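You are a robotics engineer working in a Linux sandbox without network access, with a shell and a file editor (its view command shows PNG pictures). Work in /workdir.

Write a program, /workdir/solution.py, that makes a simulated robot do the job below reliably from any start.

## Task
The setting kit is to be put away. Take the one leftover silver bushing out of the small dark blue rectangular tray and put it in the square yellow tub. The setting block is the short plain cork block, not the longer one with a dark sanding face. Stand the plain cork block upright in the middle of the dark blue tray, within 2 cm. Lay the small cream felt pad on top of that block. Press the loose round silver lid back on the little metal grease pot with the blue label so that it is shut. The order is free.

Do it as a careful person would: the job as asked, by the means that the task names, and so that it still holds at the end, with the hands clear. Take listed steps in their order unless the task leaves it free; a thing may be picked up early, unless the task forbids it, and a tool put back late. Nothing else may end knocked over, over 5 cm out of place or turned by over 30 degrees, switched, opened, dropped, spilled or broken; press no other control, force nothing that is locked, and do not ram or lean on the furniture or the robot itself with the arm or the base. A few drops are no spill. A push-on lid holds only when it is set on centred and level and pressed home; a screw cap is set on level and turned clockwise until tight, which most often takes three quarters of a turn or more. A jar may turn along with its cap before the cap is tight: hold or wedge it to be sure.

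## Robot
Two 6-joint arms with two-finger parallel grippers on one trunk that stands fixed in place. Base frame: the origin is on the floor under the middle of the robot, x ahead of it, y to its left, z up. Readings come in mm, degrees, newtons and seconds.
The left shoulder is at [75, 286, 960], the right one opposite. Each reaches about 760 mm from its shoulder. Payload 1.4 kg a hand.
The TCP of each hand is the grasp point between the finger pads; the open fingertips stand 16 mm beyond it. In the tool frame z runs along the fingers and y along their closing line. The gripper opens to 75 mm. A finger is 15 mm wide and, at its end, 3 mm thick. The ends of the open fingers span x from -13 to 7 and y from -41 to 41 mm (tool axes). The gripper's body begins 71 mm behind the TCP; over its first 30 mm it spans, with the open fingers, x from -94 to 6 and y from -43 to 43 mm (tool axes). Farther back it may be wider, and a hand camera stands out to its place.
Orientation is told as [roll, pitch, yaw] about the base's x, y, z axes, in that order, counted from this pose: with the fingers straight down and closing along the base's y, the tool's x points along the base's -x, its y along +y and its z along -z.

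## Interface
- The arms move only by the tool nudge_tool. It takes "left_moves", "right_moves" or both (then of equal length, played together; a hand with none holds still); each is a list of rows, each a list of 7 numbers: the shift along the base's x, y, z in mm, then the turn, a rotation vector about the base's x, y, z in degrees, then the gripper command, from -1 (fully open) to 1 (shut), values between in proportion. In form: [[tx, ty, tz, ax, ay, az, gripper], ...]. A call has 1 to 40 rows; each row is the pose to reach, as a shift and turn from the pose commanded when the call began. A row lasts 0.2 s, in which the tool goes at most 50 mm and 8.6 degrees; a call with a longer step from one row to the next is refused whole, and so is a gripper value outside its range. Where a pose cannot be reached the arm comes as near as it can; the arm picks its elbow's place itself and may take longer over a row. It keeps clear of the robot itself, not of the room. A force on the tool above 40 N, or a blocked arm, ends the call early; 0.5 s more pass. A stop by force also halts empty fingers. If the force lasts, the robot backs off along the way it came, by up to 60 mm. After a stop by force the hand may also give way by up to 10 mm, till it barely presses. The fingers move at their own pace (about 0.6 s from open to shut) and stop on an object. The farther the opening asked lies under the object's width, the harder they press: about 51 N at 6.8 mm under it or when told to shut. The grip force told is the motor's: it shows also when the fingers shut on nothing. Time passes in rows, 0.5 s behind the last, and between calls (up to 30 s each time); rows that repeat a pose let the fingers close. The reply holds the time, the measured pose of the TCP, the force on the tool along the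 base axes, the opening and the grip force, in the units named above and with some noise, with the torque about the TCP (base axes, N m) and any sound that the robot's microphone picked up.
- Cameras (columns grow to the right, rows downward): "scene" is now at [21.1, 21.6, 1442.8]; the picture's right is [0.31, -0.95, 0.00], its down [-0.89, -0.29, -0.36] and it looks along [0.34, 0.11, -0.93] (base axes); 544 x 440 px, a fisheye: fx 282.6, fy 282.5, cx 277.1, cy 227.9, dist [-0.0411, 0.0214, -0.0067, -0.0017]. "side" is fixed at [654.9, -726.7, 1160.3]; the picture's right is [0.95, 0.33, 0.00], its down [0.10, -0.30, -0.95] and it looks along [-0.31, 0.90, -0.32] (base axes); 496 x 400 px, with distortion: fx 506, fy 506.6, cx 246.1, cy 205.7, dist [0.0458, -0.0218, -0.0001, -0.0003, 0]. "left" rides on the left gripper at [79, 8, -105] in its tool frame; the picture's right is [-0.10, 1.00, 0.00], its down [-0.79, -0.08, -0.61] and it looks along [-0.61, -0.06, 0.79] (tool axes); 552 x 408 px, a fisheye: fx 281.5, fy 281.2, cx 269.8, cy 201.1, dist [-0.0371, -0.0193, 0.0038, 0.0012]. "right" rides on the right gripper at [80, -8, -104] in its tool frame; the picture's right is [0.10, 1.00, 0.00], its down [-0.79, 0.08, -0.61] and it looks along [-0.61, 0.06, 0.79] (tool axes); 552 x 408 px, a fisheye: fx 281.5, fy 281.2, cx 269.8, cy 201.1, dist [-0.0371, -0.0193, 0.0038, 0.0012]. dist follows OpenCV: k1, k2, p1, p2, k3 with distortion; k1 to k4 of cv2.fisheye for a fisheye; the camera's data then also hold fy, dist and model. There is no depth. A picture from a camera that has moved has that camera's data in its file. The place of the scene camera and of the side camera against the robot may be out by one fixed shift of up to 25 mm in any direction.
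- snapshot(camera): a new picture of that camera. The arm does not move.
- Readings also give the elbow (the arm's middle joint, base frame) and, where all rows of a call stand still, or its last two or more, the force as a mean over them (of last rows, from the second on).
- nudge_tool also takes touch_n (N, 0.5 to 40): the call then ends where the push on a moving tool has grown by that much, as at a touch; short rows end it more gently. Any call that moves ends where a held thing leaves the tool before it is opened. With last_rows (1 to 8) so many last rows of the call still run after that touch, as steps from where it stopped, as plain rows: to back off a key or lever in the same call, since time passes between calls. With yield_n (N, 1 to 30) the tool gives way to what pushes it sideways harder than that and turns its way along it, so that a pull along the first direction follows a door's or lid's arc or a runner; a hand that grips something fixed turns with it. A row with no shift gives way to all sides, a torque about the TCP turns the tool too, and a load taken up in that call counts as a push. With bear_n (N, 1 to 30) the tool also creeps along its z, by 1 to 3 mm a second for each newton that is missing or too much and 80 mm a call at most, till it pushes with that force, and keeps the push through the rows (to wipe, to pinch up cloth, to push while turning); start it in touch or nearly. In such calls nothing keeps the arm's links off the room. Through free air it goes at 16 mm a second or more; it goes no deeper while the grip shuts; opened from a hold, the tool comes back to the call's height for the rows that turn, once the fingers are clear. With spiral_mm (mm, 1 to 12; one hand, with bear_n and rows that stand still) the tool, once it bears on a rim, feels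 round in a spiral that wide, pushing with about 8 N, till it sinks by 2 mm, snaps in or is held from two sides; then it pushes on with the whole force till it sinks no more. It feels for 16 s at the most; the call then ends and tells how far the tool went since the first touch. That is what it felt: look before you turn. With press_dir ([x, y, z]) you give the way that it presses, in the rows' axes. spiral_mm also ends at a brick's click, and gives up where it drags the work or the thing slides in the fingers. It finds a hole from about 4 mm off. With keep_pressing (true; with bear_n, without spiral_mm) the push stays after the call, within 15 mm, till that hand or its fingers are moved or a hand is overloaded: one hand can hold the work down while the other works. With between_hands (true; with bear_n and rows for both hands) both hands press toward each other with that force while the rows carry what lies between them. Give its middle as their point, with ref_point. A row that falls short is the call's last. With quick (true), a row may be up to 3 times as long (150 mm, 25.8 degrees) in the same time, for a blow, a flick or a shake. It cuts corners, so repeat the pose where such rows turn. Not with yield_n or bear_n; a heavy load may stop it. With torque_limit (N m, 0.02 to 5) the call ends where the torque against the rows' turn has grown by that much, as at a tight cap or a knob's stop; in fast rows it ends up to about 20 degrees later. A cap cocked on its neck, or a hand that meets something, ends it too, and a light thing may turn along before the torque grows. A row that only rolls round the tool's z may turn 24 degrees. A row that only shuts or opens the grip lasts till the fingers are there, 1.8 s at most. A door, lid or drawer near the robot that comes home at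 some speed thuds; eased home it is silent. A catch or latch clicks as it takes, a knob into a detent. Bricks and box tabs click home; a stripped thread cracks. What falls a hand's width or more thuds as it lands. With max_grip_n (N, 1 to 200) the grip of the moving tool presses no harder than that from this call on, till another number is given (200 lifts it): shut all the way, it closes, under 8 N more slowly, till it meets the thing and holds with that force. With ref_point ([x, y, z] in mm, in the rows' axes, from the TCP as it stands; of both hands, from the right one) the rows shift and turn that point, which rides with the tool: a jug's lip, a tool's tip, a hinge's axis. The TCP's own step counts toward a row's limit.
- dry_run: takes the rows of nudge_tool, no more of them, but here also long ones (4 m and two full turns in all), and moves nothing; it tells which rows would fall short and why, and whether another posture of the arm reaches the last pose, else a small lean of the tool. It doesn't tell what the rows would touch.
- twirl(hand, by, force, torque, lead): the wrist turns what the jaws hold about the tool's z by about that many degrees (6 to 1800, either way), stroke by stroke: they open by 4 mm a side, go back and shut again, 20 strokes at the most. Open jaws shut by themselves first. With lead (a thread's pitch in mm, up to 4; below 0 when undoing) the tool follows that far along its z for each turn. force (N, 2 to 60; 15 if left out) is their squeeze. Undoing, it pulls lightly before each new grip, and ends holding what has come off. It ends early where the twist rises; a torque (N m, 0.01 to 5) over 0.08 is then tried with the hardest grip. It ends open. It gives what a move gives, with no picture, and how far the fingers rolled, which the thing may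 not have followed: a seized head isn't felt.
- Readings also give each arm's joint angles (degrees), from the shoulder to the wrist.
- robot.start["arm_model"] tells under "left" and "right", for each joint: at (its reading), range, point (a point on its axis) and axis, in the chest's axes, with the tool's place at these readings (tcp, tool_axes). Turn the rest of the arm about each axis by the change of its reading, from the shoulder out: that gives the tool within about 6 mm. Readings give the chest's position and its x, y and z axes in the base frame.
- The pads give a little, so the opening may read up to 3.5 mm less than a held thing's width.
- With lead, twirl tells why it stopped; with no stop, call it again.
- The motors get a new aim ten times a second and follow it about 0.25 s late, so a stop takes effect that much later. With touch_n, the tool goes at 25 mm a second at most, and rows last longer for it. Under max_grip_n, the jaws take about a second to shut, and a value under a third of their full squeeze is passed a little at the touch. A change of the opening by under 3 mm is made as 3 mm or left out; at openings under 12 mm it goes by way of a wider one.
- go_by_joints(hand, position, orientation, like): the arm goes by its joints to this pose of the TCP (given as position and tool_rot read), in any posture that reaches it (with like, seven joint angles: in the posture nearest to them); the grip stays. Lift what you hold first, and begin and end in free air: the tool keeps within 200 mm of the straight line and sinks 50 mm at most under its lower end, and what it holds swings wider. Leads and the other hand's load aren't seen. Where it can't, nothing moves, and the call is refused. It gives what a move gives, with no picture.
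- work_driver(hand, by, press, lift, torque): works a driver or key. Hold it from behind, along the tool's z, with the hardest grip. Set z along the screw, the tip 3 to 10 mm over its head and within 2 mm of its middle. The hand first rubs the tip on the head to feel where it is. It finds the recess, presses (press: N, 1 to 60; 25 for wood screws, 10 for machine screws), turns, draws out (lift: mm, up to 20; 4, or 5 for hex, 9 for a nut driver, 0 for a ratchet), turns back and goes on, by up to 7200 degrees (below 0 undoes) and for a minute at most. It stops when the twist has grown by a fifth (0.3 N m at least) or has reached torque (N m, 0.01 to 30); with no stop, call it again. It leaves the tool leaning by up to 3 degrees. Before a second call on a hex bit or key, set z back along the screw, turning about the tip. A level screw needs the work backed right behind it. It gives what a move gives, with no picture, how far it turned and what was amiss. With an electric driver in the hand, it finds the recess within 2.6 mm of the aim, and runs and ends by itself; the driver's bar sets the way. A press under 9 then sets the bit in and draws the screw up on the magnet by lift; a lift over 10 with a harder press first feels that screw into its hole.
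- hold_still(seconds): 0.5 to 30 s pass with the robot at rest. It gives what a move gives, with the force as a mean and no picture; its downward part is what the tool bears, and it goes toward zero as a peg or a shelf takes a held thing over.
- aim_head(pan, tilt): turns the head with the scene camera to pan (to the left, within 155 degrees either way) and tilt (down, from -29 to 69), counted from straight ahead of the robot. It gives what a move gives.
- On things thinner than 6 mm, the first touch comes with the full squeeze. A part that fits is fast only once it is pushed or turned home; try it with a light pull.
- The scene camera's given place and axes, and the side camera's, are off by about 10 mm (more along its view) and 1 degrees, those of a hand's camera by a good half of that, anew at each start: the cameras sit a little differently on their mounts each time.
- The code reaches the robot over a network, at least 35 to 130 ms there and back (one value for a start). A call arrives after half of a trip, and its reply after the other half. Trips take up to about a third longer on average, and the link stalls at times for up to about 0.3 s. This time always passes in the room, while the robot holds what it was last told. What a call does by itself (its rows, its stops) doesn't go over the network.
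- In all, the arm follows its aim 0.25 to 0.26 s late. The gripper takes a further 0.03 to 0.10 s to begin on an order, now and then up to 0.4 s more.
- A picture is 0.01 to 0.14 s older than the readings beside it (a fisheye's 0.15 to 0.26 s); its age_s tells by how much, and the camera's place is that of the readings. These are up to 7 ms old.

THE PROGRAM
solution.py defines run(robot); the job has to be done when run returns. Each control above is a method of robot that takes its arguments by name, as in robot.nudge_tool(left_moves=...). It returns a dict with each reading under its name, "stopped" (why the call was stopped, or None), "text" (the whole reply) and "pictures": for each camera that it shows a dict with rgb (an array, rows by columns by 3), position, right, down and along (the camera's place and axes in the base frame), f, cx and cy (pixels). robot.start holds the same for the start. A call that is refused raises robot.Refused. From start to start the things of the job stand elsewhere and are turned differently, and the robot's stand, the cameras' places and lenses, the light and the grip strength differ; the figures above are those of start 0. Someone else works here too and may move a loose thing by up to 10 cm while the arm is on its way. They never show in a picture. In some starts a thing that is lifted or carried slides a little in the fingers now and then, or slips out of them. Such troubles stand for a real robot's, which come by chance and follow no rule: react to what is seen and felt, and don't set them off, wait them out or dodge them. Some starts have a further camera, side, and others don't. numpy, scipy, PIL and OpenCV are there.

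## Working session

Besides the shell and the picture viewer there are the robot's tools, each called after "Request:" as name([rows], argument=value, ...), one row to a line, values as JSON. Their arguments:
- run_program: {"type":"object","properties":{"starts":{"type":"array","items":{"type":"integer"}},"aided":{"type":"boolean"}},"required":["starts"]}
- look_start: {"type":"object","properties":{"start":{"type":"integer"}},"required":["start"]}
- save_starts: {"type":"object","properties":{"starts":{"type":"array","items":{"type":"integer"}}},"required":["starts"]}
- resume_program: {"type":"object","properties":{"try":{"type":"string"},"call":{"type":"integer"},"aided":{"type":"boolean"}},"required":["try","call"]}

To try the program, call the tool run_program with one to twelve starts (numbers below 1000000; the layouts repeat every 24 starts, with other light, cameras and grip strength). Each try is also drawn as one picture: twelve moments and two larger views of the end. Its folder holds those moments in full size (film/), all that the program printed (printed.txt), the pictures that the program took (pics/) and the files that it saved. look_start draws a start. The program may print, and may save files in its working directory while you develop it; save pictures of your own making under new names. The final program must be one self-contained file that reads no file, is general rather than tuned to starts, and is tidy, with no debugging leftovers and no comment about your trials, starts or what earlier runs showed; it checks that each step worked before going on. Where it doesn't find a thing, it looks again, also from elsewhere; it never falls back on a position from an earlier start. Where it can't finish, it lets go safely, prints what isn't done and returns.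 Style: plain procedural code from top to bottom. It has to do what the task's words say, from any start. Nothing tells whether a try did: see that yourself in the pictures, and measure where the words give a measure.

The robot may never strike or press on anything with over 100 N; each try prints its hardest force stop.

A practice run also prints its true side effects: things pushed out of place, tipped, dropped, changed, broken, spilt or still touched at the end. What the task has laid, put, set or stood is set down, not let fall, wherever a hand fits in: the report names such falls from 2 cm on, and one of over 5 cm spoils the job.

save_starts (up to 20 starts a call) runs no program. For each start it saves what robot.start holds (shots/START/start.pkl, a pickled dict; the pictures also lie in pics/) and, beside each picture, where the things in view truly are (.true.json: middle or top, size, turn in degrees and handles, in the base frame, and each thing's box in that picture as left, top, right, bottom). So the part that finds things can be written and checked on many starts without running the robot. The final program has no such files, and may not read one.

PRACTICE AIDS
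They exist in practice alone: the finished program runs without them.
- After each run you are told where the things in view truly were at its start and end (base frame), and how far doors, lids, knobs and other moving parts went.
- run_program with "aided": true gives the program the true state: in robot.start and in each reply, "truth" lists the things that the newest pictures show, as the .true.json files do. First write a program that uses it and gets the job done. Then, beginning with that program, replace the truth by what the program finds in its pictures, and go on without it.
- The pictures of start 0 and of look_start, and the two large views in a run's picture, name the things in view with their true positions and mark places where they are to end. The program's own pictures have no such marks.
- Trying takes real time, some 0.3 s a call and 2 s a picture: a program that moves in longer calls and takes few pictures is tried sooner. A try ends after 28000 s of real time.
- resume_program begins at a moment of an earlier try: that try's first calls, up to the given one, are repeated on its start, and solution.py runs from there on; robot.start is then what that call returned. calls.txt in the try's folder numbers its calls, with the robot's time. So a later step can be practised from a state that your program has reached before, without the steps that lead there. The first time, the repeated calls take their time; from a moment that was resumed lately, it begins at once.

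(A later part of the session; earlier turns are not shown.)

```bash
cd /workdir; cat > tools_truth.py <<'E'
import json,glob,pickle,numpy as np
def truth(s):
    d={}
    for f in glob.glob(f'shots/{s}/pics/*.true.json'):
        for t in json.load(open(f))['things']:
            d[t['name']]=t
    return d
if __name__=='__main__':
    for s in range(40):
        d=truth(s); st=pickle.load(open(f'shots/{s}/start.pkl','rb'))
        print(s, st['left_position'],st['right_position'],st['head pan, tilt'], st['chest position'],list(st['pictures']), st['pictures']['scene']['rgb'].shape, st['pictures']['left']['rgb'].shape, st['pictures']['left']['f'])
        for n in sorted(d):
            t=d[n]; print('    ',n,t['centre'],t['size'],t['yaw'],t['tilt'],t['foot_top_z'])
E
python3 tools_truth.py | head -230
```

```text
0 [261.9, 73.2, 1022.1] [249.6, -109.1, 1021.7] [17.8, 68.8] [-0.0, 0.1, 960.0] ['scene', 'right', 'left', 'side'] (440, 544, 3) (408, 552, 3) 281.5
     bit tray [508.0, -11.0, 769.0] [90.0, 62.0, 19.0] -31.0 0 [760.0, 779.0]
     felt pad [420.0, -91.0, 762.0] [63.0, 39.0, 4.0] -6.0 0 [760.0, 764.0]
     grease pot [420.0, 121.0, 776.0] [31.0, 31.0, 33.0] 113.0 0 [760.0, 793.0]
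     lid [470.0, 230.0, 765.0] [38.0, 38.0, 10.0] -90.0 0 [760.0, 769.0]
     parts tub [641.0, -211.0, 795.0] [66.0, 66.0, 70.0] 121.0 0 [760.0, 830.0]
     plain cork block [469.0, -215.0, 782.0] [32.0, 50.0, 45.0] -32.0 0 [760.0, 805.0]
     tuner bushing [498.0, -19.0, 775.0] [13.0, 13.0, 14.0] 31.0 0 [768.0, 782.0]
1 [305.9, 302.4, 1021.7] [280.6, -181.7, 1021.5] [-3.0, 45.0] [-0.0, -0.0, 960.1] ['scene', 'right', 'left', 'side'] (440, 544, 3) (408, 552, 3) 281.5
     bit tray [385.0, -112.0, 769.0] [90.0, 62.0, 19.0] -56.0 0 [760.0, 779.0]
     felt pad [433.0, -307.0, 762.0] [63.0, 39.0, 4.0] 104.0 0 [760.0, 764.0]
     grease pot [488.0, 90.0, 776.0] [31.0, 31.0, 33.0] -68.0 0 [760.0, 793.0]
     guitar pick [598.0, 391.0, 761.0] [23.0, 27.0, 2.0] -90.0 0 [760.0, 761.0]
     lid [420.0, 130.0, 765.0] [38.0, 38.0, 10.0] -90.0 0 [760.0, 769.0]
     parts tub [591.0, -209.0, 795.0] [66.0, 66.0, 70.0] 146.0 0 [760.0, 830.0]
     plain cork block [391.0, -210.0, 782.0] [32.0, 50.0, 45.0] -130.0 0 [760.0, 805.0]
     tuner bushing [373.0, -116.0, 775.0] [13.0, 13.0, 14.0] 6.0 0 [768.0, 782.0]
2 [307.9, 300.1, 1022.8] [307.8, -247.5, 1021.6] [-7.8, 67.1] [-0.0, 0.1, 959.8] ['scene', 'right', 'left', 'side'] (440, 544, 3) (408, 552, 3) 281.5
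     bit tray [379.0, -89.0, 769.0] [90.0, 62.0, 19.0] 33.0 0 [760.0, 779.0]
     felt pad [505.0, -274.0, 762.0] [63.0, 39.0, 4.0] -84.0 0 [760.0, 764.0]
     grease pot [399.0, 233.0, 776.0] [31.0, 31.0, 33.0] -34.0 0 [760.0, 793.0]
     guitar pick [598.0, 441.0, 761.0] [23.0, 27.0, 2.0] -90.0 0 [760.0, 761.0]
     lid [420.0, 180.0, 765.0] [38.0, 38.0, 10.0] -90.0 0 [760.0, 769.0]
     parts tub [580.0, -134.0, 795.0] [66.0, 66.0, 70.0] 57.0 0 [760.0, 830.0]
     plain cork block [322.0, -325.0, 782.0] [32.0, 50.0, 45.0] -98.0 0 [760.0, 805.0]
     sanding block [620.0, -380.0, 773.0] [71.0, 41.0, 26.0] -20.0 0 [760.0, 786.0]
     tuner bushing [382.0, -101.0, 775.0] [13.0, 13.0, 14.0] 95.0 0 [768.0, 782.0]
3 [262.6, 70.8, 1022.1] [286.8, -167.6, 1021.0] [-18.5, 57.4] [-0.0, 0.1, 960.1] ['scene', 'right', 'left', 'side'] (440, 544, 3) (408, 552, 3) 281.5
     bit tray [485.0, -30.0, 769.0] [90.0, 62.0, 19.0] -86.0 0 [760.0, 779.0]
     felt pad [568.0, -153.0, 762.0] [63.0, 39.0, 4.0] -158.0 0 [760.0, 764.0]
     grease pot [426.0, 56.0, 776.0] [31.0, 31.0, 33.0] 150.0 0 [760.0, 793.0]
     lid [470.0, 180.0, 765.0] [38.0, 38.0, 10.0] -90.0 0 [760.0, 769.0]
     parts tub [621.0, -272.0, 795.0] [66.0, 66.0, 70.0] 179.0 0 [760.0, 830.0]
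     plain cork block [479.0, -281.0, 782.0] [32.0, 50.0, 45.0] 175.0 0 [760.0, 805.0]
     tuner bushing [473.0, -27.0, 775.0] [13.0, 13.0, 14.0] -24.0 0 [768.0, 782.0]
4 [273.8, 448.3, 1018.4] [296.1, -156.3, 1024.8] [-28.8, 50.2] [0.1, -0.1, 960.0] ['scene', 'right', 'left', 'side'] (440, 544, 3) (408, 552, 3) 281.5
     bit tray [380.0, 89.0, 769.0] [90.0, 62.0, 19.0] 166.0 0 [760.0, 779.0]
     felt pad [465.0, -100.0, 762.0] [63.0, 39.0, 4.0] -74.0 0 [760.0, 764.0]
     grease pot [462.0, 97.0, 776.0] [31.0, 31.0, 33.0] -176.0 0 [760.0, 793.0]
     guitar pick [633.0, 434.0, 761.0] [23.0, 27.0, 2.0] -40.0 0 [760.0, 761.0]
     lid [470.0, 230.0, 765.0] [38.0, 38.0, 10.0] -90.0 0 [760.0, 769.0]
     parts tub [643.0, -153.0, 795.0] [66.0, 66.0, 70.0] -163.0 0 [760.0, 830.0]
     plain cork block [468.0, -261.0, 782.0] [32.0, 50.0, 45.0] 54.0 0 [760.0, 805.0]
     tuner bushing [387.0, 100.0, 775.0] [13.0, 13.0, 14.0] -132.0 0 [768.0, 782.0]
5 [305.7, 300.1, 1021.3] [302.3, -290.0, 1021.2] [-8.9, 43.3] [0.1, -0.0, 960.0] ['scene', 'right', 'left', 'side'] (440, 544, 3) (408, 552, 3) 281.5
     bit tray [445.0, -4.0, 769.0] [90.0, 62.0, 19.0] 80.0 0 [760.0, 779.0]
     felt pad [476.0, -313.0, 762.0] [63.0, 39.0, 4.0] -136.0 0 [760.0, 764.0]
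     grease pot [415.0, 122.0, 776.0] [31.0, 31.0, 33.0] 82.0 0 [760.0, 793.0]
     guitar pick [598.0, 441.0, 761.0] [23.0, 27.0, 2.0] -90.0 0 [760.0, 761.0]
     lid [420.0, 180.0, 765.0] [38.0, 38.0, 10.0] -90.0 0 [760.0, 769.0]
     parts tub [576.0, -235.0, 795.0] [66.0, 66.0, 70.0] 99.0 0 [760.0, 830.0]
     plain cork block [337.0, -206.0, 782.0] [32.0, 50.0, 45.0] 31.0 0 [760.0, 805.0]
     sanding block [620.0, -380.0, 773.0] [71.0, 41.0, 26.0] -20.0 0 [760.0, 786.0]
     tuner bushing [456.0, -10.0, 775.0] [13.0, 13.0, 14.0] 142.0 0 [768.0, 782.0]
6 [256.5, 95.9, 1021.3] [302.3, -142.6, 1021.2] [-32.6, 68.8] [-0.1, -0.1, 960.0] ['scene', 'right', 'left', 'side'] (440, 544, 3) (408, 552, 3) 281.5
     bit tray [442.0, 8.0, 769.0] [90.0, 62.0, 19.0] 147.0 0 [760.0, 779.0]
     felt pad [538.0, -236.0, 762.0] [63.0, 39.0, 4.0] -55.0 0 [760.0, 764.0]
     grease pot [510.0, 101.0, 776.0] [31.0, 31.0, 33.0] 54.0 0 [760.0, 793.0]
     lid [520.0, 230.0, 765.0] [38.0, 38.0, 10.0] -90.0 0 [760.0, 769.0]
     parts tub [702.0, -227.0, 795.0] [66.0, 66.0, 70.0] 81.0 0 [760.0, 830.0]
     plain cork block [378.0, -207.0, 782.0] [32.0, 50.0, 45.0] -65.0 0 [760.0, 805.0]
     tuner bushing [452.0, 16.0, 775.0] [13.0, 13.0, 14.0] -151.0 0 [768.0, 782.0]
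7 [306.0, 301.4, 1021.7] [319.2, -231.9, 1021.5] [21.7, 68.8] [-0.0, -0.2, 959.9] ['scene', 'right', 'left', 'side'] (440, 544, 3) (408, 552, 3) 281.5
     bit tray [344.0, -52.0, 769.0] [90.0, 62.0, 19.0] 102.0 0 [760.0, 779.0]
     felt pad [539.0, -158.0, 762.0] [63.0, 39.0, 4.0] 32.0 0 [760.0, 764.0]
     grease pot [398.0, 41.0, 776.0] [31.0, 31.0, 33.0] 61.0 0 [760.0, 793.0]
     guitar pick [659.0, 378.0, 761.0] [23.0, 27.0, 2.0] 10.0 0 [760.0, 761.0]
     lid [470.0, 230.0, 765.0] [38.0, 38.0, 10.0] -90.0 0 [760.0, 769.0]
     parts tub [568.0, -84.0, 795.0] [66.0, 66.0, 70.0] -87.0 0 [760.0, 830.0]
     plain cork block [502.0, -297.0, 782.0] [32.0, 50.0, 45.0] -140.0 0 [760.0, 805.0]
     sanding block [670.0, -330.0, 773.0] [71.0, 41.0, 26.0] -20.0 0 [760.0, 786.0]
     tuner bushing [357.0, -53.0, 775.0] [13.0, 13.0, 14.0] 164.0 0 [768.0, 782.0]
8 [260.5, 72.4, 1022.6] [279.0, -181.2, 1020.7] [8.4, 67.7] [-0.0, 0.2, 960.1] ['scene', 'right', 'left', 'side'] (440, 544, 3) (408, 552, 3) 281.5
     bit tray [343.0, 58.0, 769.0] [90.0, 62.0, 19.0] -47.0 0 [760.0, 779.0]
     felt pad [509.0, -294.0, 762.0] [63.0, 39.0, 4.0] -146.0 0 [760.0, 764.0]
     grease pot [501.0, 2.0, 776.0] [31.0, 31.0, 33.0] 54.0 0 [760.0, 793.0]
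     lid [420.0, 180.0, 765.0] [38.0, 38.0, 10.0] -90.0 0 [760.0, 769.0]
     parts tub [545.0, -139.0, 795.0] [66.0, 66.0, 70.0] 3.0 0 [760.0, 830.0]
     plain cork block [390.0, -344.0, 782.0] [32.0, 50.0, 45.0] -67.0 0 [760.0, 805.0]
     tuner bushing [332.0, 53.0, 775.0] [13.0, 13.0, 14.0] 15.0 0 [768.0, 782.0]
9 [267.3, 59.6, 1021.9] [276.3, -187.2, 1021.1] [-38.3, 68.8] [-0.0, 0.1, 960.1] ['scene', 'right', 'left', 'side'] (440, 544, 3) (408, 552, 3) 281.5
     bit tray [432.0, -83.0, 769.0] [90.0, 62.0, 19.0] -44.0 0 [760.0, 779.0]
     felt pad [483.0, -246.0, 762.0] [63.0, 39.0, 4.0] 97.0 0 [760.0, 764.0]
     grease pot [489.0, 129.0, 776.0] [31.0, 31.0, 33.0] 95.0 0 [760.0, 793.0]
     lid [420.0, 180.0, 765.0] [38.0, 38.0, 10.0] -90.0 0 [760.0, 769.0]
     parts tub [589.0, -197.0, 795.0] [66.0, 66.0, 70.0] -160.0 0 [760.0, 830.0]
     plain cork block [401.0, -308.0, 782.0] [32.0, 50.0, 45.0] 25.0 0 [760.0, 805.0]
     tuner bushing [421.0, -89.0, 775.0] [13.0, 13.0, 14.0] 18.0 0 [768.0, 782.0]
10 [264.3, 71.7, 1021.9] [291.3, -161.2, 1021.5] [23.2, 57.5] [0.3, 0.0, 960.1] ['scene', 'right', 'left', 'side'] (440, 544, 3) (408, 552, 3) 281.5
     bit tray [300.0, -30.0, 769.0] [90.0, 62.0, 19.0] 14.0 0 [760.0, 779.0]
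     felt pad [466.0, -216.0, 762.0] [63.0, 39.0, 4.0] 77.0 0 [760.0, 764.0]
     grease pot [363.0, 52.0, 776.0] [31.0, 31.0, 33.0] -154.0 0 [760.0, 793.0]
     lid [420.0, 180.0, 765.0] [38.0, 38.0, 10.0] -90.0 0 [760.0, 769.0]
     parts tub [571.0, -137.0, 795.0] [66.0, 66.0, 70.0] 88.0 0 [760.0, 830.0]
     plain cork block [298.0, -129.0, 782.0] [32.0, 50.0, 45.0] -159.0 0 [760.0, 805.0]
     tuner bushing [299.0, -43.0, 775.0] [13.0, 13.0, 14.0] 76.0 0 [768.0, 782.0]
11 [305.6, 299.8, 1020.9] [274.4, -189.3, 1021.5] [-42.9, 68.8] [0.1, 0.0, 960.1] ['scene', 'right', 'left', 'side'] (440, 544, 3) (408, 552, 3) 281.5
     bit tray [339.0, -87.0, 769.0] [90.0, 62.0, 19.0] 158.0 0 [760.0, 779.0]
     felt pad [405.0, -271.0, 762.0] [63.0, 39.0, 4.0] 47.0 0 [760.0, 764.0]
     grease pot [306.0, 30.0, 776.0] [31.0, 31.0, 33.0] -147.0 0 [760.0, 793.0]
     guitar pick [598.0, 391.0, 761.0] [23.0, 27.0, 2.0] -90.0 0 [760.0, 761.0]
     lid [420.0, 130.0, 765.0] [38.0, 38.0, 10.0] -90.0 0 [760.0, 769.0]
     parts tub [551.0, -216.0, 795.0] [66.0, 66.0, 70.0] 59.0 0 [760.0, 830.0]
     plain cork block [424.0, -188.0, 782.0] [32.0, 50.0, 45.0] 53.0 0 [760.0, 805.0]
     tuner bushing [347.0, -78.0, 775.0] [13.0, 13.0, 14.0] -140.0 0 [768.0, 782.0]
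12 [257.8, 86.0, 1021.4] [295.0, -162.7, 1024.6] [-6.4, 42.9] [-0.1, -0.1, 959.9] ['scene', 'right', 'left', 'side'] (440, 544, 3) (408, 552, 3) 281.5
     bit tray [483.0, 34.0, 769.0] [90.0, 62.0, 19.0] 43.0 0 [760.0, 779.0]
     felt pad [505.0, -130.0, 762.0] [63.0, 39.0, 4.0] -45.0 0 [760.0, 764.0]
     grease pot [363.0, 128.0, 776.0] [31.0, 31.0, 33.0] 32.0 0 [760.0, 793.0]
     lid [470.0, 230.0, 765.0] [38.0, 38.0, 10.0] -90.0 0 [760.0, 769.0]
     parts tub [640.0, -116.0, 795.0] [66.0, 66.0, 70.0] 164.0 0 [760.0, 830.0]
     plain cork block [421.0, -203.0, 782.0] [32.0, 50.0, 45.0] 150.0 0 [760.0, 805.0]
     tuner bushing [488.0, 22.0, 775.0] [13.0, 13.0, 14.0] 105.0 0 [768.0, 782.0]
13 [262.3, 76.6, 1021.7] [309.6, -242.9, 1021.5] [-26.2, 30.2] [0.2, 0.1, 960.1] ['scene', 'right', 'left', 'side'] (440, 544, 3) (408, 552, 3) 281.5
     bit tray [523.0, -103.0, 769.0] [90.0, 62.0, 19.0] 1.0 0 [760.0, 779.0]
     felt pad [498.0, -194.0, 762.0] [63.0, 39.0, 4.0] -24.0 0 [760.0, 764.0]
     grease pot [541.0, 148.0, 776.0] [31.0, 31.0, 33.0] -7.0 0 [760.0, 793.0]
     lid [470.0, 180.0, 765.0] [38.0, 38.0, 10.0] -90.0 0 [760.0, 769.0]
     parts tub [630.0, -182.0, 795.0] [66.0, 66.0, 70.0] -69.0 0 [760.0, 830.0]
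     plain cork block [404.0, -303.0, 782.0] [32.0, 50.0, 45.0] 48.0 0 [760.0, 805.0]
     tuner bushing [519.0, -115.0, 775.0] [13.0, 13.0, 14.0] 63.0 0 [768.0, 782.0]
14 [266.0, 66.6, 1022.2] [313.2, -238.8, 1021.4] [-12.0, 68.8] [0.0, -0.1, 960.1] ['scene', 'right', 'left', 'side'] (440, 544, 3) (408, 552, 3) 281.5
     bit tray [360.0, -55.0, 769.0] [90.0, 62.0, 19.0] -155.0 0 [760.0, 779.0]
     felt pad [479.0, -43.0, 762.0] [63.0, 39.0, 4.0] -141.0 0 [760.0, 764.0]
     grease pot [334.0, 63.0, 776.0] [31.0, 31.0, 33.0] 49.0 0 [760.0, 793.0]
     guitar pick [581.0, 258.0, 761.0] [23.0, 27.0, 2.0] 60.0 0 [760.0, 761.0]
     lid [420.0, 180.0, 765.0] [38.0, 38.0, 10.0] -90.0 0 [760.0, 769.0]
     parts tub [602.0, -165.0, 795.0] [66.0, 66.0, 70.0] -39.0 0 [760.0, 830.0]
     plain cork block [340.0, -284.0, 782.0] [32.0, 50.0, 45.0] -98.0 0 [760.0, 805.0]
     sanding block [620.0, -380.0, 773.0] [71.0, 41.0, 26.0] -20.0 0 [760.0, 786.0]
     tuner bushing [358.0, -43.0, 775.0] [13.0, 13.0, 14.0] -93.0 0 [768.0, 782.0]
15 [309.9, 299.7, 1015.4] [273.6, -189.7, 1021.0] [-24.3, 68.8] [-0.1, -0.1, 960.0] ['scene', 'right', 'left', 'side'] (440, 544, 3) (408, 552, 3) 281.5
     bit tray [376.0, -28.0, 769.0] [90.0, 62.0, 19.0] 62.0 0 [760.0, 779.0]
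     felt pad [560.0, -116.0, 762.0] [63.0, 39.0, 4.0] -124.0 0 [760.0, 764.0]
     grease pot [528.0, 187.0, 776.0] [31.0, 31.0, 33.0] 31.0 0 [760.0, 793.0]
     guitar pick [648.0, 441.0, 761.0] [23.0, 27.0, 2.0] -90.0 0 [760.0, 761.0]
     lid [470.0, 180.0, 765.0] [38.0, 38.0, 10.0] -90.0 0 [760.0, 769.0]
     parts tub [624.0, -259.0, 795.0] [66.0, 66.0, 70.0] -2.0 0 [760.0, 830.0]
     plain cork block [425.0, -307.0, 782.0] [32.0, 50.0, 45.0] -37.0 0 [760.0, 805.0]
     tuner bushing [385.0, -37.0, 775.0] [13.0, 13.0, 14.0] 124.0 0 [768.0, 782.0]
16 [253.7, 100.8, 1021.2] [292.6, -157.9, 1021.6] [-15.7, 62.4] [0.2, 0.1, 959.9] ['scene', 'right', 'left', 'side'] (440, 544, 3) (408, 552, 3) 281.5
     bit tray [289.0, 22.0, 769.0] [90.0, 62.0, 19.0] 134.0 0 [760.0, 779.0]
     felt pad [416.0, -157.0, 762.0] [63.0, 39.0, 4.0] 179.0 0 [760.0, 764.0]
     grease pot [512.0, 60.0, 776.0] [31.0, 31.0, 33.0] -72.0 0 [760.0, 793.0]
     lid [420.0, 230.0, 765.0] [38.0, 38.0, 10.0] -90.0 0 [760.0, 769.0]
     parts tub [567.0, -163.0, 795.0] [66.0, 66.0, 70.0] 152.0 0 [760.0, 830.0]
     plain cork block [348.0, -158.0, 782.0] [32.0, 50.0, 45.0] -8.0 0 [760.0, 805.0]
     sanding block [620.0, -330.0, 773.0] [71.0, 41.0, 26.0] -20.0 0 [760.0, 786.0]
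     tuner bushing [300.0, 27.0, 775.0] [13.0, 13.0, 14.0] -164.0 0 [768.0, 782.0]
17 [305.0, 300.2, 1020.7] [308.4, -245.1, 1021.4] [17.9, 68.8] [0.1, 0.1, 960.1] ['scene', 'right', 'left', 'side'] (440, 544, 3) (408, 552, 3) 281.5
     bit tray [409.0, -116.0, 769.0] [90.0, 62.0, 19.0] -179.0 0 [760.0, 779.0]
     felt pad [361.0, -208.0, 762.0] [63.0, 39.0, 4.0] -58.0 0 [760.0, 764.0]
     grease pot [481.0, 160.0, 776.0] [31.0, 31.0, 33.0] -167.0 0 [760.0, 793.0]
     guitar pick [598.0, 441.0, 761.0] [23.0, 27.0, 2.0] -90.0 0 [760.0, 761.0]
     lid [420.0, 180.0, 765.0] [38.0, 38.0, 10.0] -90.0 0 [760.0, 769.0]
     parts tub [542.0, -207.0, 795.0] [66.0, 66.0, 70.0] -101.0 0 [760.0, 830.0]
     plain cork block [395.0, -288.0, 782.0] [32.0, 50.0, 45.0] -162.0 0 [760.0, 805.0]
     sanding block [620.0, -380.0, 773.0] [71.0, 41.0, 26.0] -20.0 0 [760.0, 786.0]
     tuner bushing [413.0, -104.0, 775.0] [13.0, 13.0, 14.0] -117.0 0 [768.0, 782.0]
18 [268.2, 55.2, 1021.3] [293.5, -262.8, 1021.5] [-42.4, 49.5] [-0.1, -0.0, 960.0] ['scene', 'right', 'left', 'side'] (440, 544, 3) (408, 552, 3) 281.5
     bit tray [489.0, -69.0, 769.0] [90.0, 62.0, 19.0] -83.0 0 [760.0, 779.0]
     felt pad [562.0, -346.0, 762.0] [63.0, 39.0, 4.0] 170.0 0 [760.0, 764.0]
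     grease pot [401.0, 113.0, 776.0] [31.0, 31.0, 33.0] 133.0 0 [760.0, 793.0]
     lid [470.0, 130.0, 765.0] [38.0, 38.0, 10.0] -90.0 0 [760.0, 769.0]
     parts tub [618.0, -236.0, 795.0] [66.0, 66.0, 70.0] 106.0 0 [760.0, 830.0]
     plain cork block [363.0, -207.0, 782.0] [32.0, 50.0, 45.0] -124.0 0 [760.0, 805.0]
     tuner bushing [477.0, -67.0, 775.0] [13.0, 13.0, 14.0] -21.0 0 [768.0, 782.0]
19 [266.3, 54.3, 1021.8] [286.8, -169.3, 1021.4] [-19.8, 53.9] [-0.1, -0.1, 960.1] ['scene', 'right', 'left', 'side'] (440, 544, 3) (408, 552, 3) 281.5
     bit tray [411.0, -78.0, 769.0] [90.0, 62.0, 19.0] -103.0 0 [760.0, 779.0]
     felt pad [476.0, -247.0, 762.0] [63.0, 39.0, 4.0] -52.0 0 [760.0, 764.0]
     grease pot [459.0, 26.0, 776.0] [31.0, 31.0, 33.0] 162.0 0 [760.0, 793.0]
     lid [470.0, 180.0, 765.0] [38.0, 38.0, 10.0] -90.0 0 [760.0, 769.0]
     parts tub [596.0, -259.0, 795.0] [66.0, 66.0, 70.0] -74.0 0 [760.0, 830.0]
     plain cork block [329.0, -159.0, 782.0] [32.0, 50.0, 45.0] -21.0 0 [760.0, 805.0]
     tuner bushing [400.0, -72.0, 775.0] [13.0, 13.0, 14.0] -41.0 0 [768.0, 782.0]
20 [305.7, 298.1, 1021.0] [321.6, -348.9, 1021.2] [-11.1, 58.0] [0.1, 0.0, 959.9] ['scene', 'right', 'left', 'side'] (440, 544, 3) (408, 552, 3) 281.5
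     bit tray [524.0, -73.0, 769.0] [90.0, 62.0, 19.0] 14.0 0 [760.0, 779.0]
     felt pad [541.0, -348.0, 762.0] [63.0, 39.0, 4.0] 46.0 0 [760.0, 764.0]
     grease pot [486.0, 76.0, 776.0] [31.0, 31.0, 33.0] -7.0 0 [760.0, 793.0]
     guitar pick [648.0, 391.0, 761.0] [23.0, 27.0, 2.0] -90.0 0 [760.0, 761.0]
     lid [470.0, 130.0, 765.0] [38.0, 38.0, 10.0] -90.0 0 [760.0, 769.0]
     parts tub [564.0, -222.0, 795.0] [66.0, 66.0, 70.0] 39.0 0 [760.0, 830.0]
     plain cork block [366.0, -293.0, 782.0] [32.0, 50.0, 45.0] -119.0 0 [760.0, 805.0]
     sanding block [670.0, -430.0, 773.0] [71.0, 41.0, 26.0] -20.0 0 [760.0, 786.0]
     tuner bushing [523.0, -86.0, 775.0] [13.0, 13.0, 14.0] 76.0 0 [768.0, 782.0]
21 [305.9, 301.4, 1021.8] [304.0, -251.5, 1021.5] [-22.9, 36.8] [-0.1, 0.0, 960.1] ['scene', 'right', 'left', 'side'] (440, 544, 3) (408, 552, 3) 281.5
     bit tray [376.0, -53.0, 769.0] [90.0, 62.0, 19.0] -75.0 0 [760.0, 779.0]
     felt pad [451.0, -164.0, 762.0] [63.0, 39.0, 4.0] -83.0 0 [760.0, 764.0]
     grease pot [465.0, 124.0, 776.0] [31.0, 31.0, 33.0] 157.0 0 [760.0, 793.0]
     guitar pick [659.0, 328.0, 761.0] [23.0, 27.0, 2.0] 10.0 0 [760.0, 761.0]
     lid [470.0, 180.0, 765.0] [38.0, 38.0, 10.0] -90.0 0 [760.0, 769.0]
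     parts tub [612.0, -176.0, 795.0] [66.0, 66.0, 70.0] -12.0 0 [760.0, 830.0]
     plain cork block [475.0, -248.0, 782.0] [32.0, 50.0, 45.0] -58.0 0 [760.0, 805.0]
     tuner bushing [363.0, -52.0, 775.0] [13.0, 13.0, 14.0] -13.0 0 [768.0, 782.0]
22 [306.1, 298.5, 1021.9] [307.5, -246.5, 1021.5] [-43.9, 64.3] [0.0, -0.2, 960.0] ['scene', 'right', 'left', 'side'] (440, 544, 3) (408, 552, 3) 281.5
     bit tray [399.0, -48.0, 769.0] [90.0, 62.0, 19.0] 91.0 0 [760.0, 779.0]
     felt pad [497.0, -243.0, 762.0] [63.0, 39.0, 4.0] -169.0 0 [760.0, 764.0]
     grease pot [509.0, 52.0, 776.0] [31.0, 31.0, 33.0] 133.0 0 [760.0, 793.0]
     guitar pick [648.0, 391.0, 761.0] [23.0, 27.0, 2.0] -90.0 0 [760.0, 761.0]
     lid [470.0, 130.0, 765.0] [38.0, 38.0, 10.0] -90.0 0 [760.0, 769.0]
     parts tub [657.0, -210.0, 795.0] [66.0, 66.0, 70.0] 179.0 0 [760.0, 830.0]
     plain cork block [539.0, -364.0, 782.0] [32.0, 50.0, 45.0] -168.0 0 [760.0, 805.0]
     tuner bushing [411.0, -52.0, 775.0] [13.0, 13.0, 14.0] 153.0 0 [768.0, 782.0]
23 [267.8, 57.2, 1021.3] [278.4, -181.6, 1021.4] [14.3, 68.8] [-0.2, -0.1, 960.0] ['scene', 'right', 'left', 'side'] (440, 544, 3) (408, 552, 3) 281.5
     bit tray [293.0, -64.0, 769.0] [90.0, 62.0, 19.0] -174.0 0 [760.0, 779.0]
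     felt pad [450.0, -241.0, 762.0] [63.0, 39.0, 4.0] -66.0 0 [760.0, 764.0]
     grease pot [297.0, 138.0, 776.0] [31.0, 31.0, 33.0] -127.0 0 [760.0, 793.0]
     lid [420.0, 180.0, 765.0] [38.0, 38.0, 10.0] -90.0 0 [760.0, 769.0]
     parts tub [600.0, -256.0, 795.0] [66.0, 66.0, 70.0] -174.0 0 [760.0, 830.0]
     plain cork block [409.0, -76.0, 782.0] [32.0, 50.0, 45.0] -86.0 0 [760.0, 805.0]
     tuner bushing [296.0, -52.0, 775.0] [13.0, 13.0, 14.0] -112.0 0 [768.0, 782.0]
24 [265.0, 68.9, 1021.5] [300.3, -153.6, 1024.6] [-18.0, 49.5] [-0.2, -0.0, 960.2] ['scene', 'right', 'left', 'side'] (440, 544, 3) (408, 552, 3) 281.5
     bit tray [508.0, -11.0, 769.0] [90.0, 62.0, 19.0] -31.0 0 [760.0, 779.0]
     felt pad [420.0, -91.0, 762.0] [63.0, 39.0, 4.0] -6.0 0 [760.0, 764.0]
     grease pot [420.0, 121.0, 776.0] [31.0, 31.0, 33.0] 113.0 0 [760.0, 793.0]
     lid [470.0, 230.0, 765.0] [38.0, 38.0, 10.0] -90.0 0 [760.0, 769.0]
     parts tub [641.0, -211.0, 795.0] [66.0, 66.0, 70.0] 121.0 0 [760.0, 830.0]
     plain cork block [469.0, -215.0, 782.0] [32.0, 50.0, 45.0] -32.0 0 [760.0, 805.0]
     tuner bushing [498.0, -19.0, 775.0] [13.0, 13.0, 14.0] 31.0 0 [768.0, 782.0]
25 [305.9, 300.6, 1022.2] [305.5, -249.9, 1021.5] [-28.1, 55.6] [-0.1, 0.0, 960.0] ['scene', 'right', 'left', 'side'] (440, 544, 3) (408, 552, 3) 281.5
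     bit tray [385.0, -112.0, 769.0] [90.0, 62.0, 19.0] -56.0 0 [760.0, 779.0]
     felt pad [433.0, -307.0, 762.0] [63.0, 39.0, 4.0] 104.0 0 [760.0, 764.0]
     grease pot [488.0, 90.0, 776.0] [31.0, 31.0, 33.0] -68.0 0 [760.0, 793.0]
     guitar pick [598.0, 391.0, 761.0] [23.0, 27.0, 2.0] -90.0 0 [760.0, 761.0]
     lid [420.0, 130.0, 765.0] [38.0, 38.0, 10.0] -90.0 0 [760.0, 769.0]
     parts tub [591.0, -209.0, 795.0] [66.0, 66.0, 70.0] 146.0 0 [760.0, 830.0]
     plain cork block [391.0, -210.0, 782.0] [32.0, 50.0, 45.0] -130.0 0 [760.0, 805.0]
     sanding block [620.0, -430.0, 773.0] [71.0, 41.0, 26.0] -20.0 0 [760.0, 786.0]
     tuner bushing [373.0, -116.0, 775.0] [13.0, 13.0, 14.0] 6.0 0 [768.0, 782.0]
26 [306.9, 297.8, 1021.8] [281.3, -277.2, 1021.0] [-4.1, 40.6] [0.1, -0.2, 960.0] ['scene', 'right', 'left', 'side'] (440, 544, 3) (408, 552, 3) 281.5
```

```bash
cd /workdir; cat > mont.py <<'E'
import pickle,sys,numpy as np,cv2
def mont(starts,cams,out,scale=1.0,cols=3):
    ims=[]
    for s in starts:
        st=pickle.load(open(f'shots/{s}/start.pkl','rb'))
        for c in cams:
            im=st['pictures'][c]['rgb'][:,:,::-1].copy()
            im=cv2.resize(im,(int(552*scale),int(420*scale)),interpolation=cv2.INTER_CUBIC)
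            cv2.putText(im,f'{s} {c}',(5,15),0,0.5,(0,255,0),1)
            ims.append(im)
    while len(ims)%cols: ims.append(ims[0]*0)
    cv2.imwrite(out,np.vstack([np.hstack(ims[i:i+cols]) for i in range(0,len(ims),cols)]))
if __name__=='__main__':
    mont([1,2,3],['scene','right','side'],'/tmp/m1.png')
    mont([5,7,13,20,21,26,12,4,18],['scene'],'/tmp/m2.png')
E
python3 mont.py
```

```text
(no output)
```

View /tmp/m1.png

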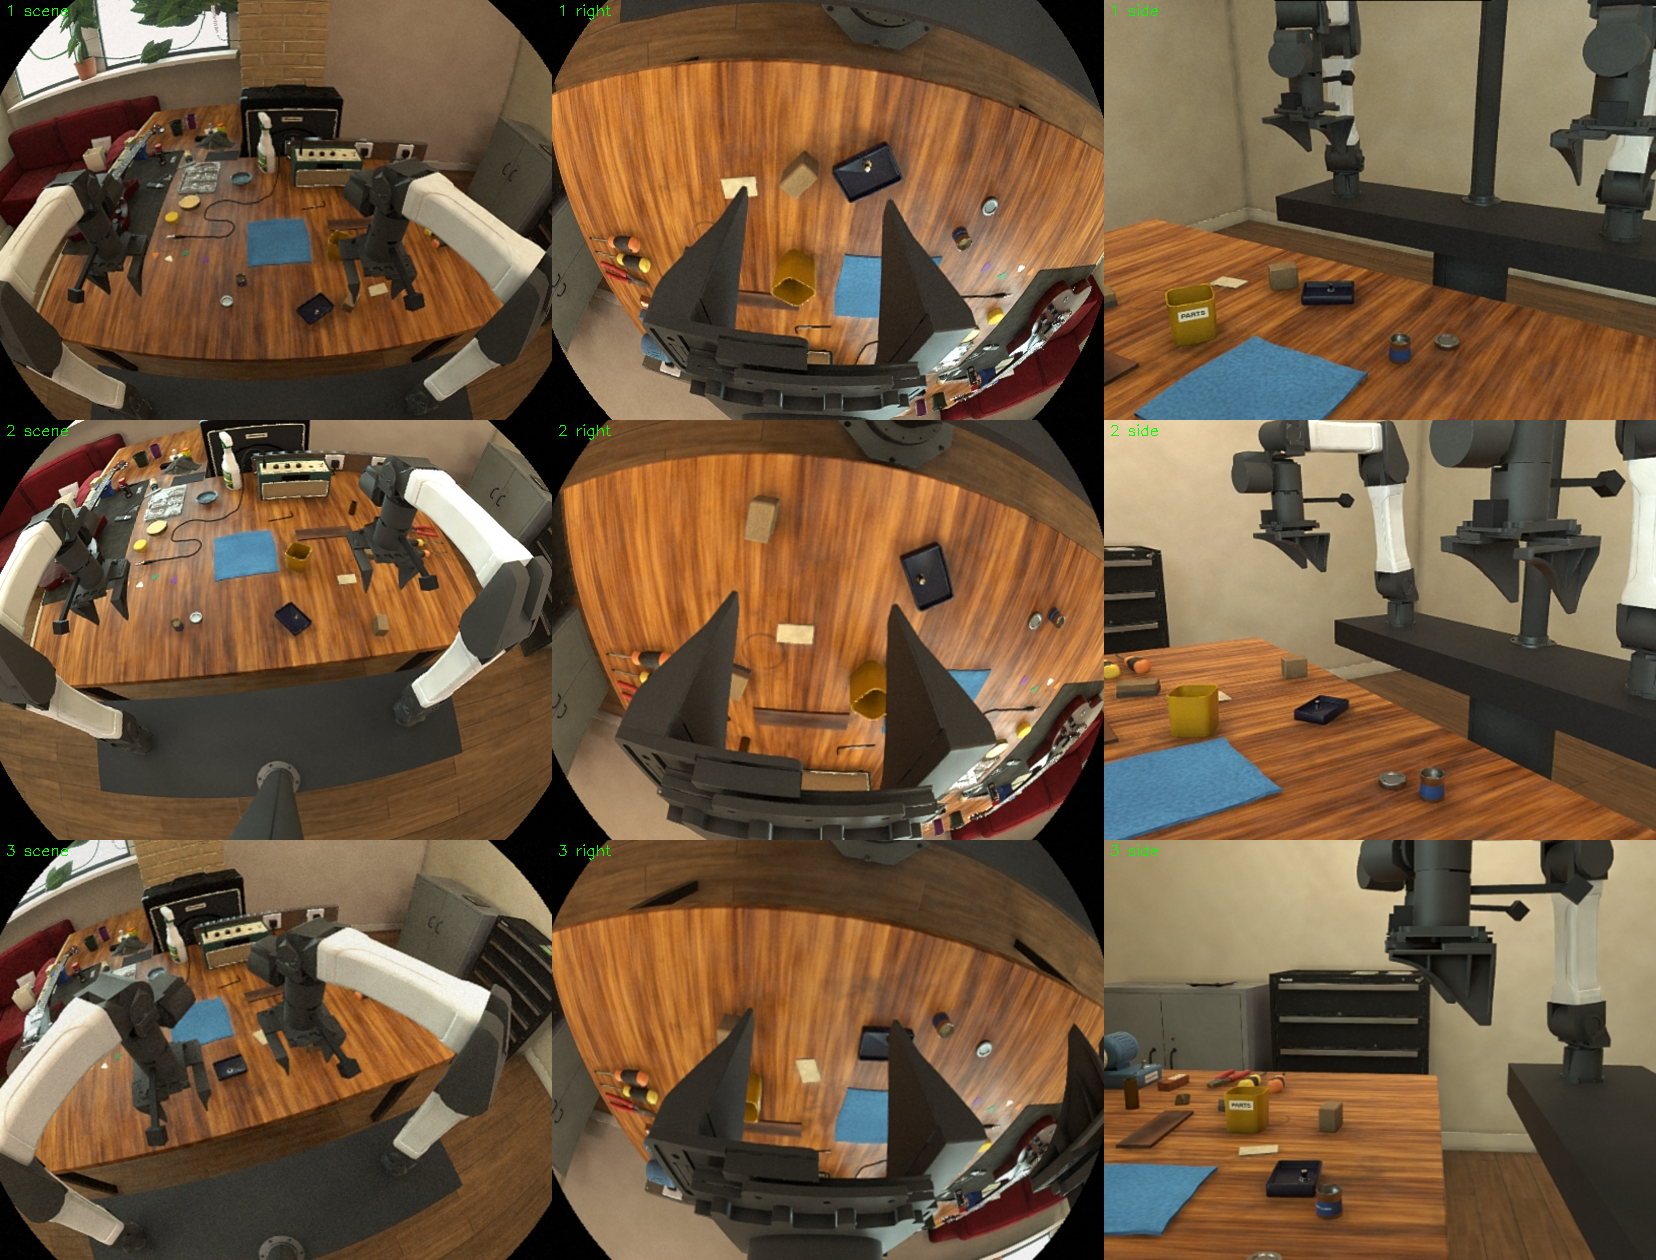

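View /tmp/m2.png

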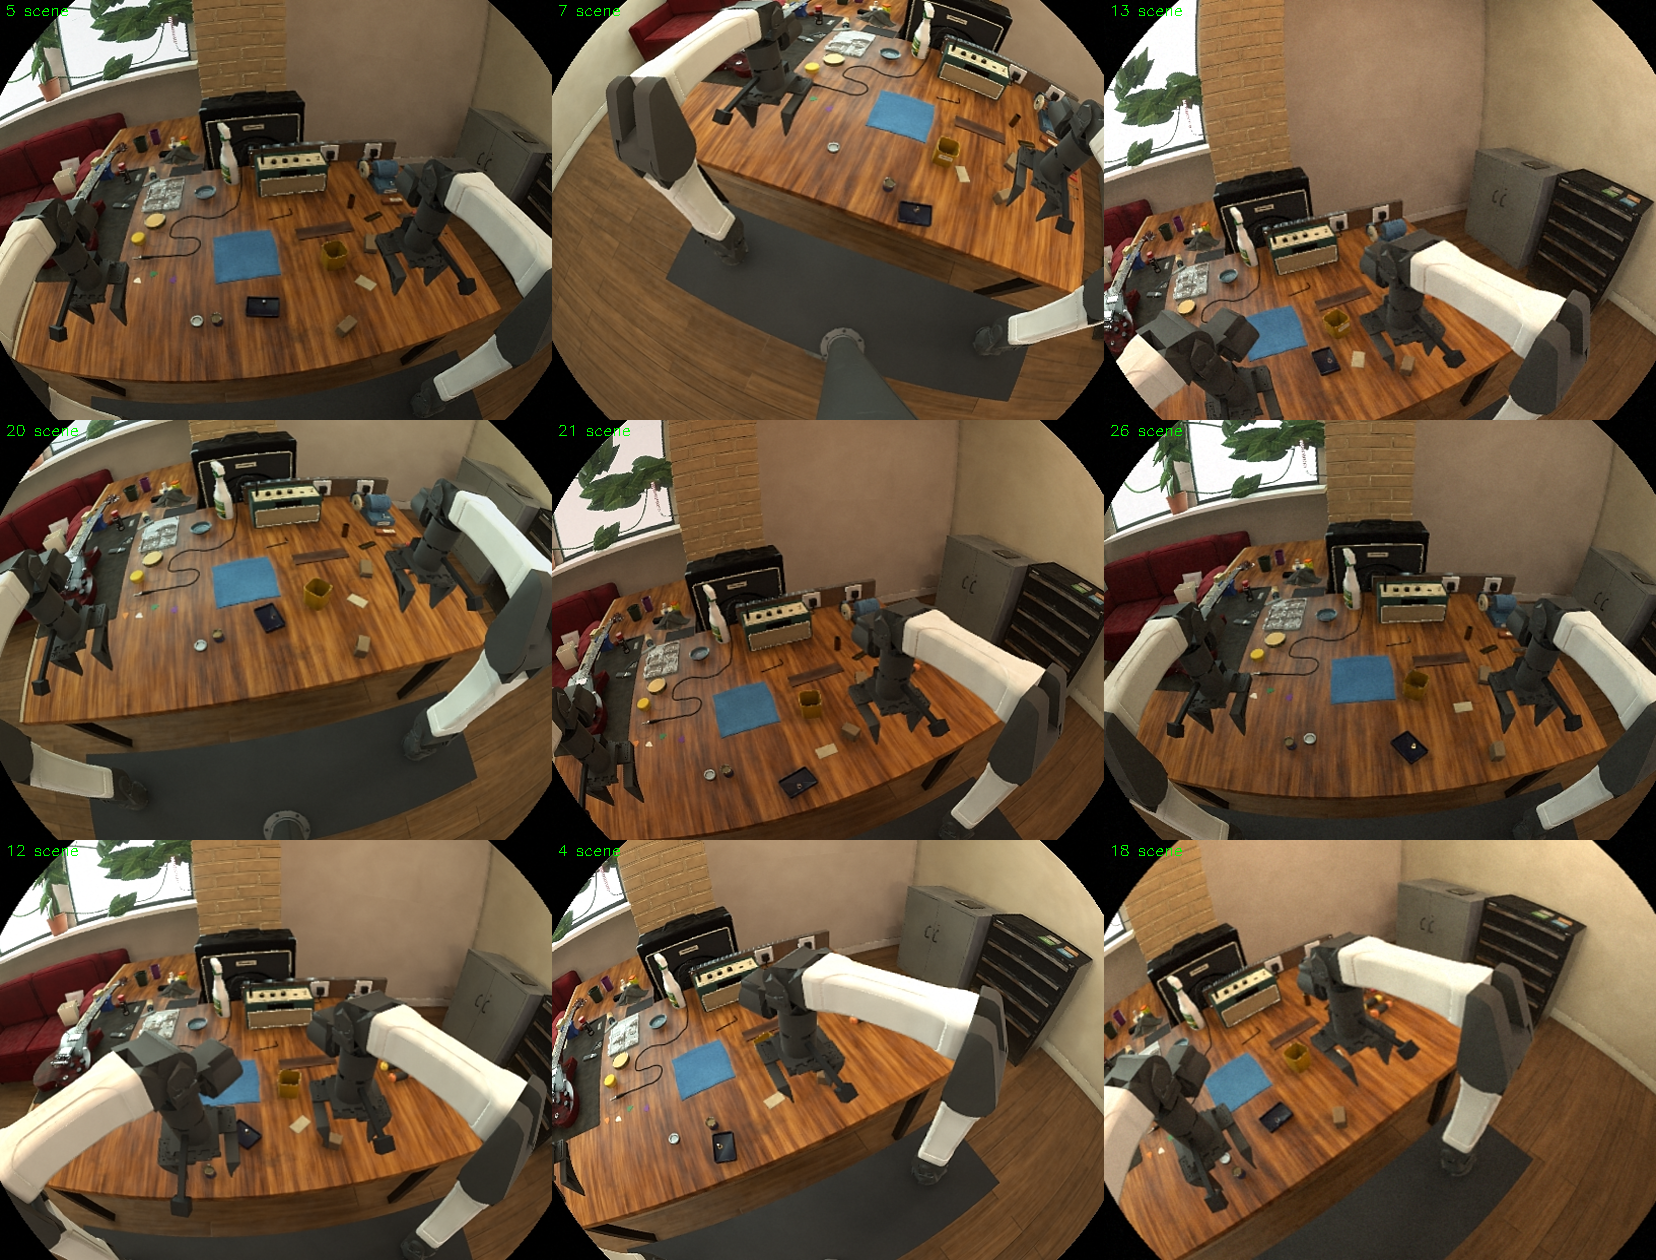

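```bash
cd /workdir; cat > crops.py <<'E'
import pickle,sys,json,numpy as np,cv2
def crops(name,cam,starts,out,half=24,sc=6,cols=6):
    ims=[]
    for s in starts:
        st=pickle.load(open(f'shots/{s}/start.pkl','rb'))
        if cam not in st['pictures']: continue
        for t in json.load(open(f'shots/{s}/pics/000_{cam}.true.json'))['things']:
            if t['name']==name and 'box' in t:
                b=t['box'];cx=(b[0]+b[2])//2;cy=(b[1]+b[3])//2
                im=cv2.copyMakeBorder(st['pictures'][cam]['rgb'][:,:,::-1],100,100,100,100,0)
                c=im[cy+100-half:cy+100+half,cx+100-half:cx+100+half]
                c=cv2.resize(c,None,fx=sc,fy=sc,interpolation=cv2.INTER_CUBIC)
                cv2.putText(c,f'{s}',(5,15),0,0.5,(0,255,0),1)
                ims.append(c)
    ims=ims[:cols*2]
    while len(ims)%cols: ims.append(ims[0]*0)
    return np.vstack([np.hstack(ims[i:i+cols]) for i in range(0,len(ims),cols)])
a=crops('lid','side',range(40),'',22,6)
b=crops('grease pot','side',range(40),'',22,6)
c=crops('tuner bushing','side',range(40),'',44,3)
cv2.imwrite('/tmp/c1.png',np.vstack([a,b,c]))
E
python3 crops.py; python3 tools_truth.py | grep -E "^[0-9]" | tail -16; python3 tools_truth.py | grep -E "^ " | awk '{print $1,$2}' | sort | uniq -c | sort -rn | head -20
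```

```text
24 [265.0, 68.9, 1021.5] [300.3, -153.6, 1024.6] [-18.0, 49.5] [-0.2, -0.0, 960.2] ['scene', 'right', 'left', 'side'] (440, 544, 3) (408, 552, 3) 281.5
25 [305.9, 300.6, 1022.2] [305.5, -249.9, 1021.5] [-28.1, 55.6] [-0.1, 0.0, 960.0] ['scene', 'right', 'left', 'side'] (440, 544, 3) (408, 552, 3) 281.5
26 [306.9, 297.8, 1021.8] [281.3, -277.2, 1021.0] [-4.1, 40.6] [0.1, -0.2, 960.0] ['scene', 'right', 'left', 'side'] (440, 544, 3) (408, 552, 3) 281.5
27 [259.2, 81.4, 1021.8] [279.0, -179.9, 1020.6] [-11.4, 62.1] [-0.1, -0.0, 960.1] ['scene', 'right', 'left', 'side'] (440, 544, 3) (408, 552, 3) 281.5
28 [261.5, 80.9, 1022.0] [286.0, -169.7, 1020.8] [0.5, 68.8] [0.2, 0.0, 960.1] ['scene', 'right', 'left', 'side'] (440, 544, 3) (408, 552, 3) 281.5
29 [305.5, 298.5, 1021.3] [288.6, -268.3, 1021.0] [-32.0, 58.5] [0.1, -0.0, 960.2] ['scene', 'right', 'left', 'side'] (440, 544, 3) (408, 552, 3) 281.5
30 [258.8, 89.0, 1021.8] [280.6, -182.1, 1021.1] [-22.1, 45.4] [-0.0, -0.1, 960.1] ['scene', 'right', 'left', 'side'] (440, 544, 3) (408, 552, 3) 281.5
31 [306.1, 299.8, 1021.2] [283.2, -175.5, 1021.1] [-35.3, 68.8] [-0.0, -0.1, 960.0] ['scene', 'right', 'left', 'side'] (440, 544, 3) (408, 552, 3) 281.5
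32 [303.4, 298.1, 1021.0] [296.3, -259.4, 1021.1] [-18.4, 66.9] [-0.0, 0.1, 959.9] ['scene', 'right', 'left', 'side'] (440, 544, 3) (408, 552, 3) 281.5
33 [267.9, 55.3, 1021.4] [288.8, -268.9, 1021.2] [-3.7, 62.7] [0.0, 0.1, 960.0] ['scene', 'right', 'left', 'side'] (440, 544, 3) (408, 552, 3) 281.5
34 [258.7, 88.8, 1021.3] [319.2, -231.2, 1021.4] [-16.2, 68.8] [0.3, 0.2, 960.1] ['scene', 'right', 'left', 'side'] (440, 544, 3) (408, 552, 3) 281.5
35 [305.4, 300.1, 1021.3] [317.3, -301.0, 1021.6] [17.8, 68.8] [-0.1, -0.1, 960.0] ['scene', 'right', 'left', 'side'] (440, 544, 3) (408, 552, 3) 281.5
36 [271.8, 448.9, 1019.1] [286.0, -171.1, 1021.9] [-15.1, 68.8] [0.1, -0.1, 960.0] ['scene', 'right', 'left', 'side'] (440, 544, 3) (408, 552, 3) 281.5
37 [267.4, 55.8, 1020.9] [285.3, -170.6, 1020.8] [-13.5, 57.9] [-0.1, 0.0, 959.9] ['scene', 'right', 'left', 'side'] (440, 544, 3) (408, 552, 3) 281.5
38 [262.2, 73.2, 1022.3] [288.9, -164.9, 1021.4] [-21.4, 45.1] [-0.0, 0.2, 960.0] ['scene', 'right', 'left', 'side'] (440, 544, 3) (408, 552, 3) 281.5
39 [308.7, 300.2, 1017.7] [287.5, -267.3, 1021.1] [-15.0, 35.4] [0.1, -0.1, 960.1] ['scene', 'right', 'left', 'side'] (440, 544, 3) (408, 552, 3) 281.5
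     40 tuner bushing
     40 plain cork
     40 parts tub
     40 grease pot
     40 felt pad
     40 bit tray
     22 guitar pick
     19 lid [470.0,
     19 lid [420.0,
     14 sanding block
      2 lid [520.0,
```

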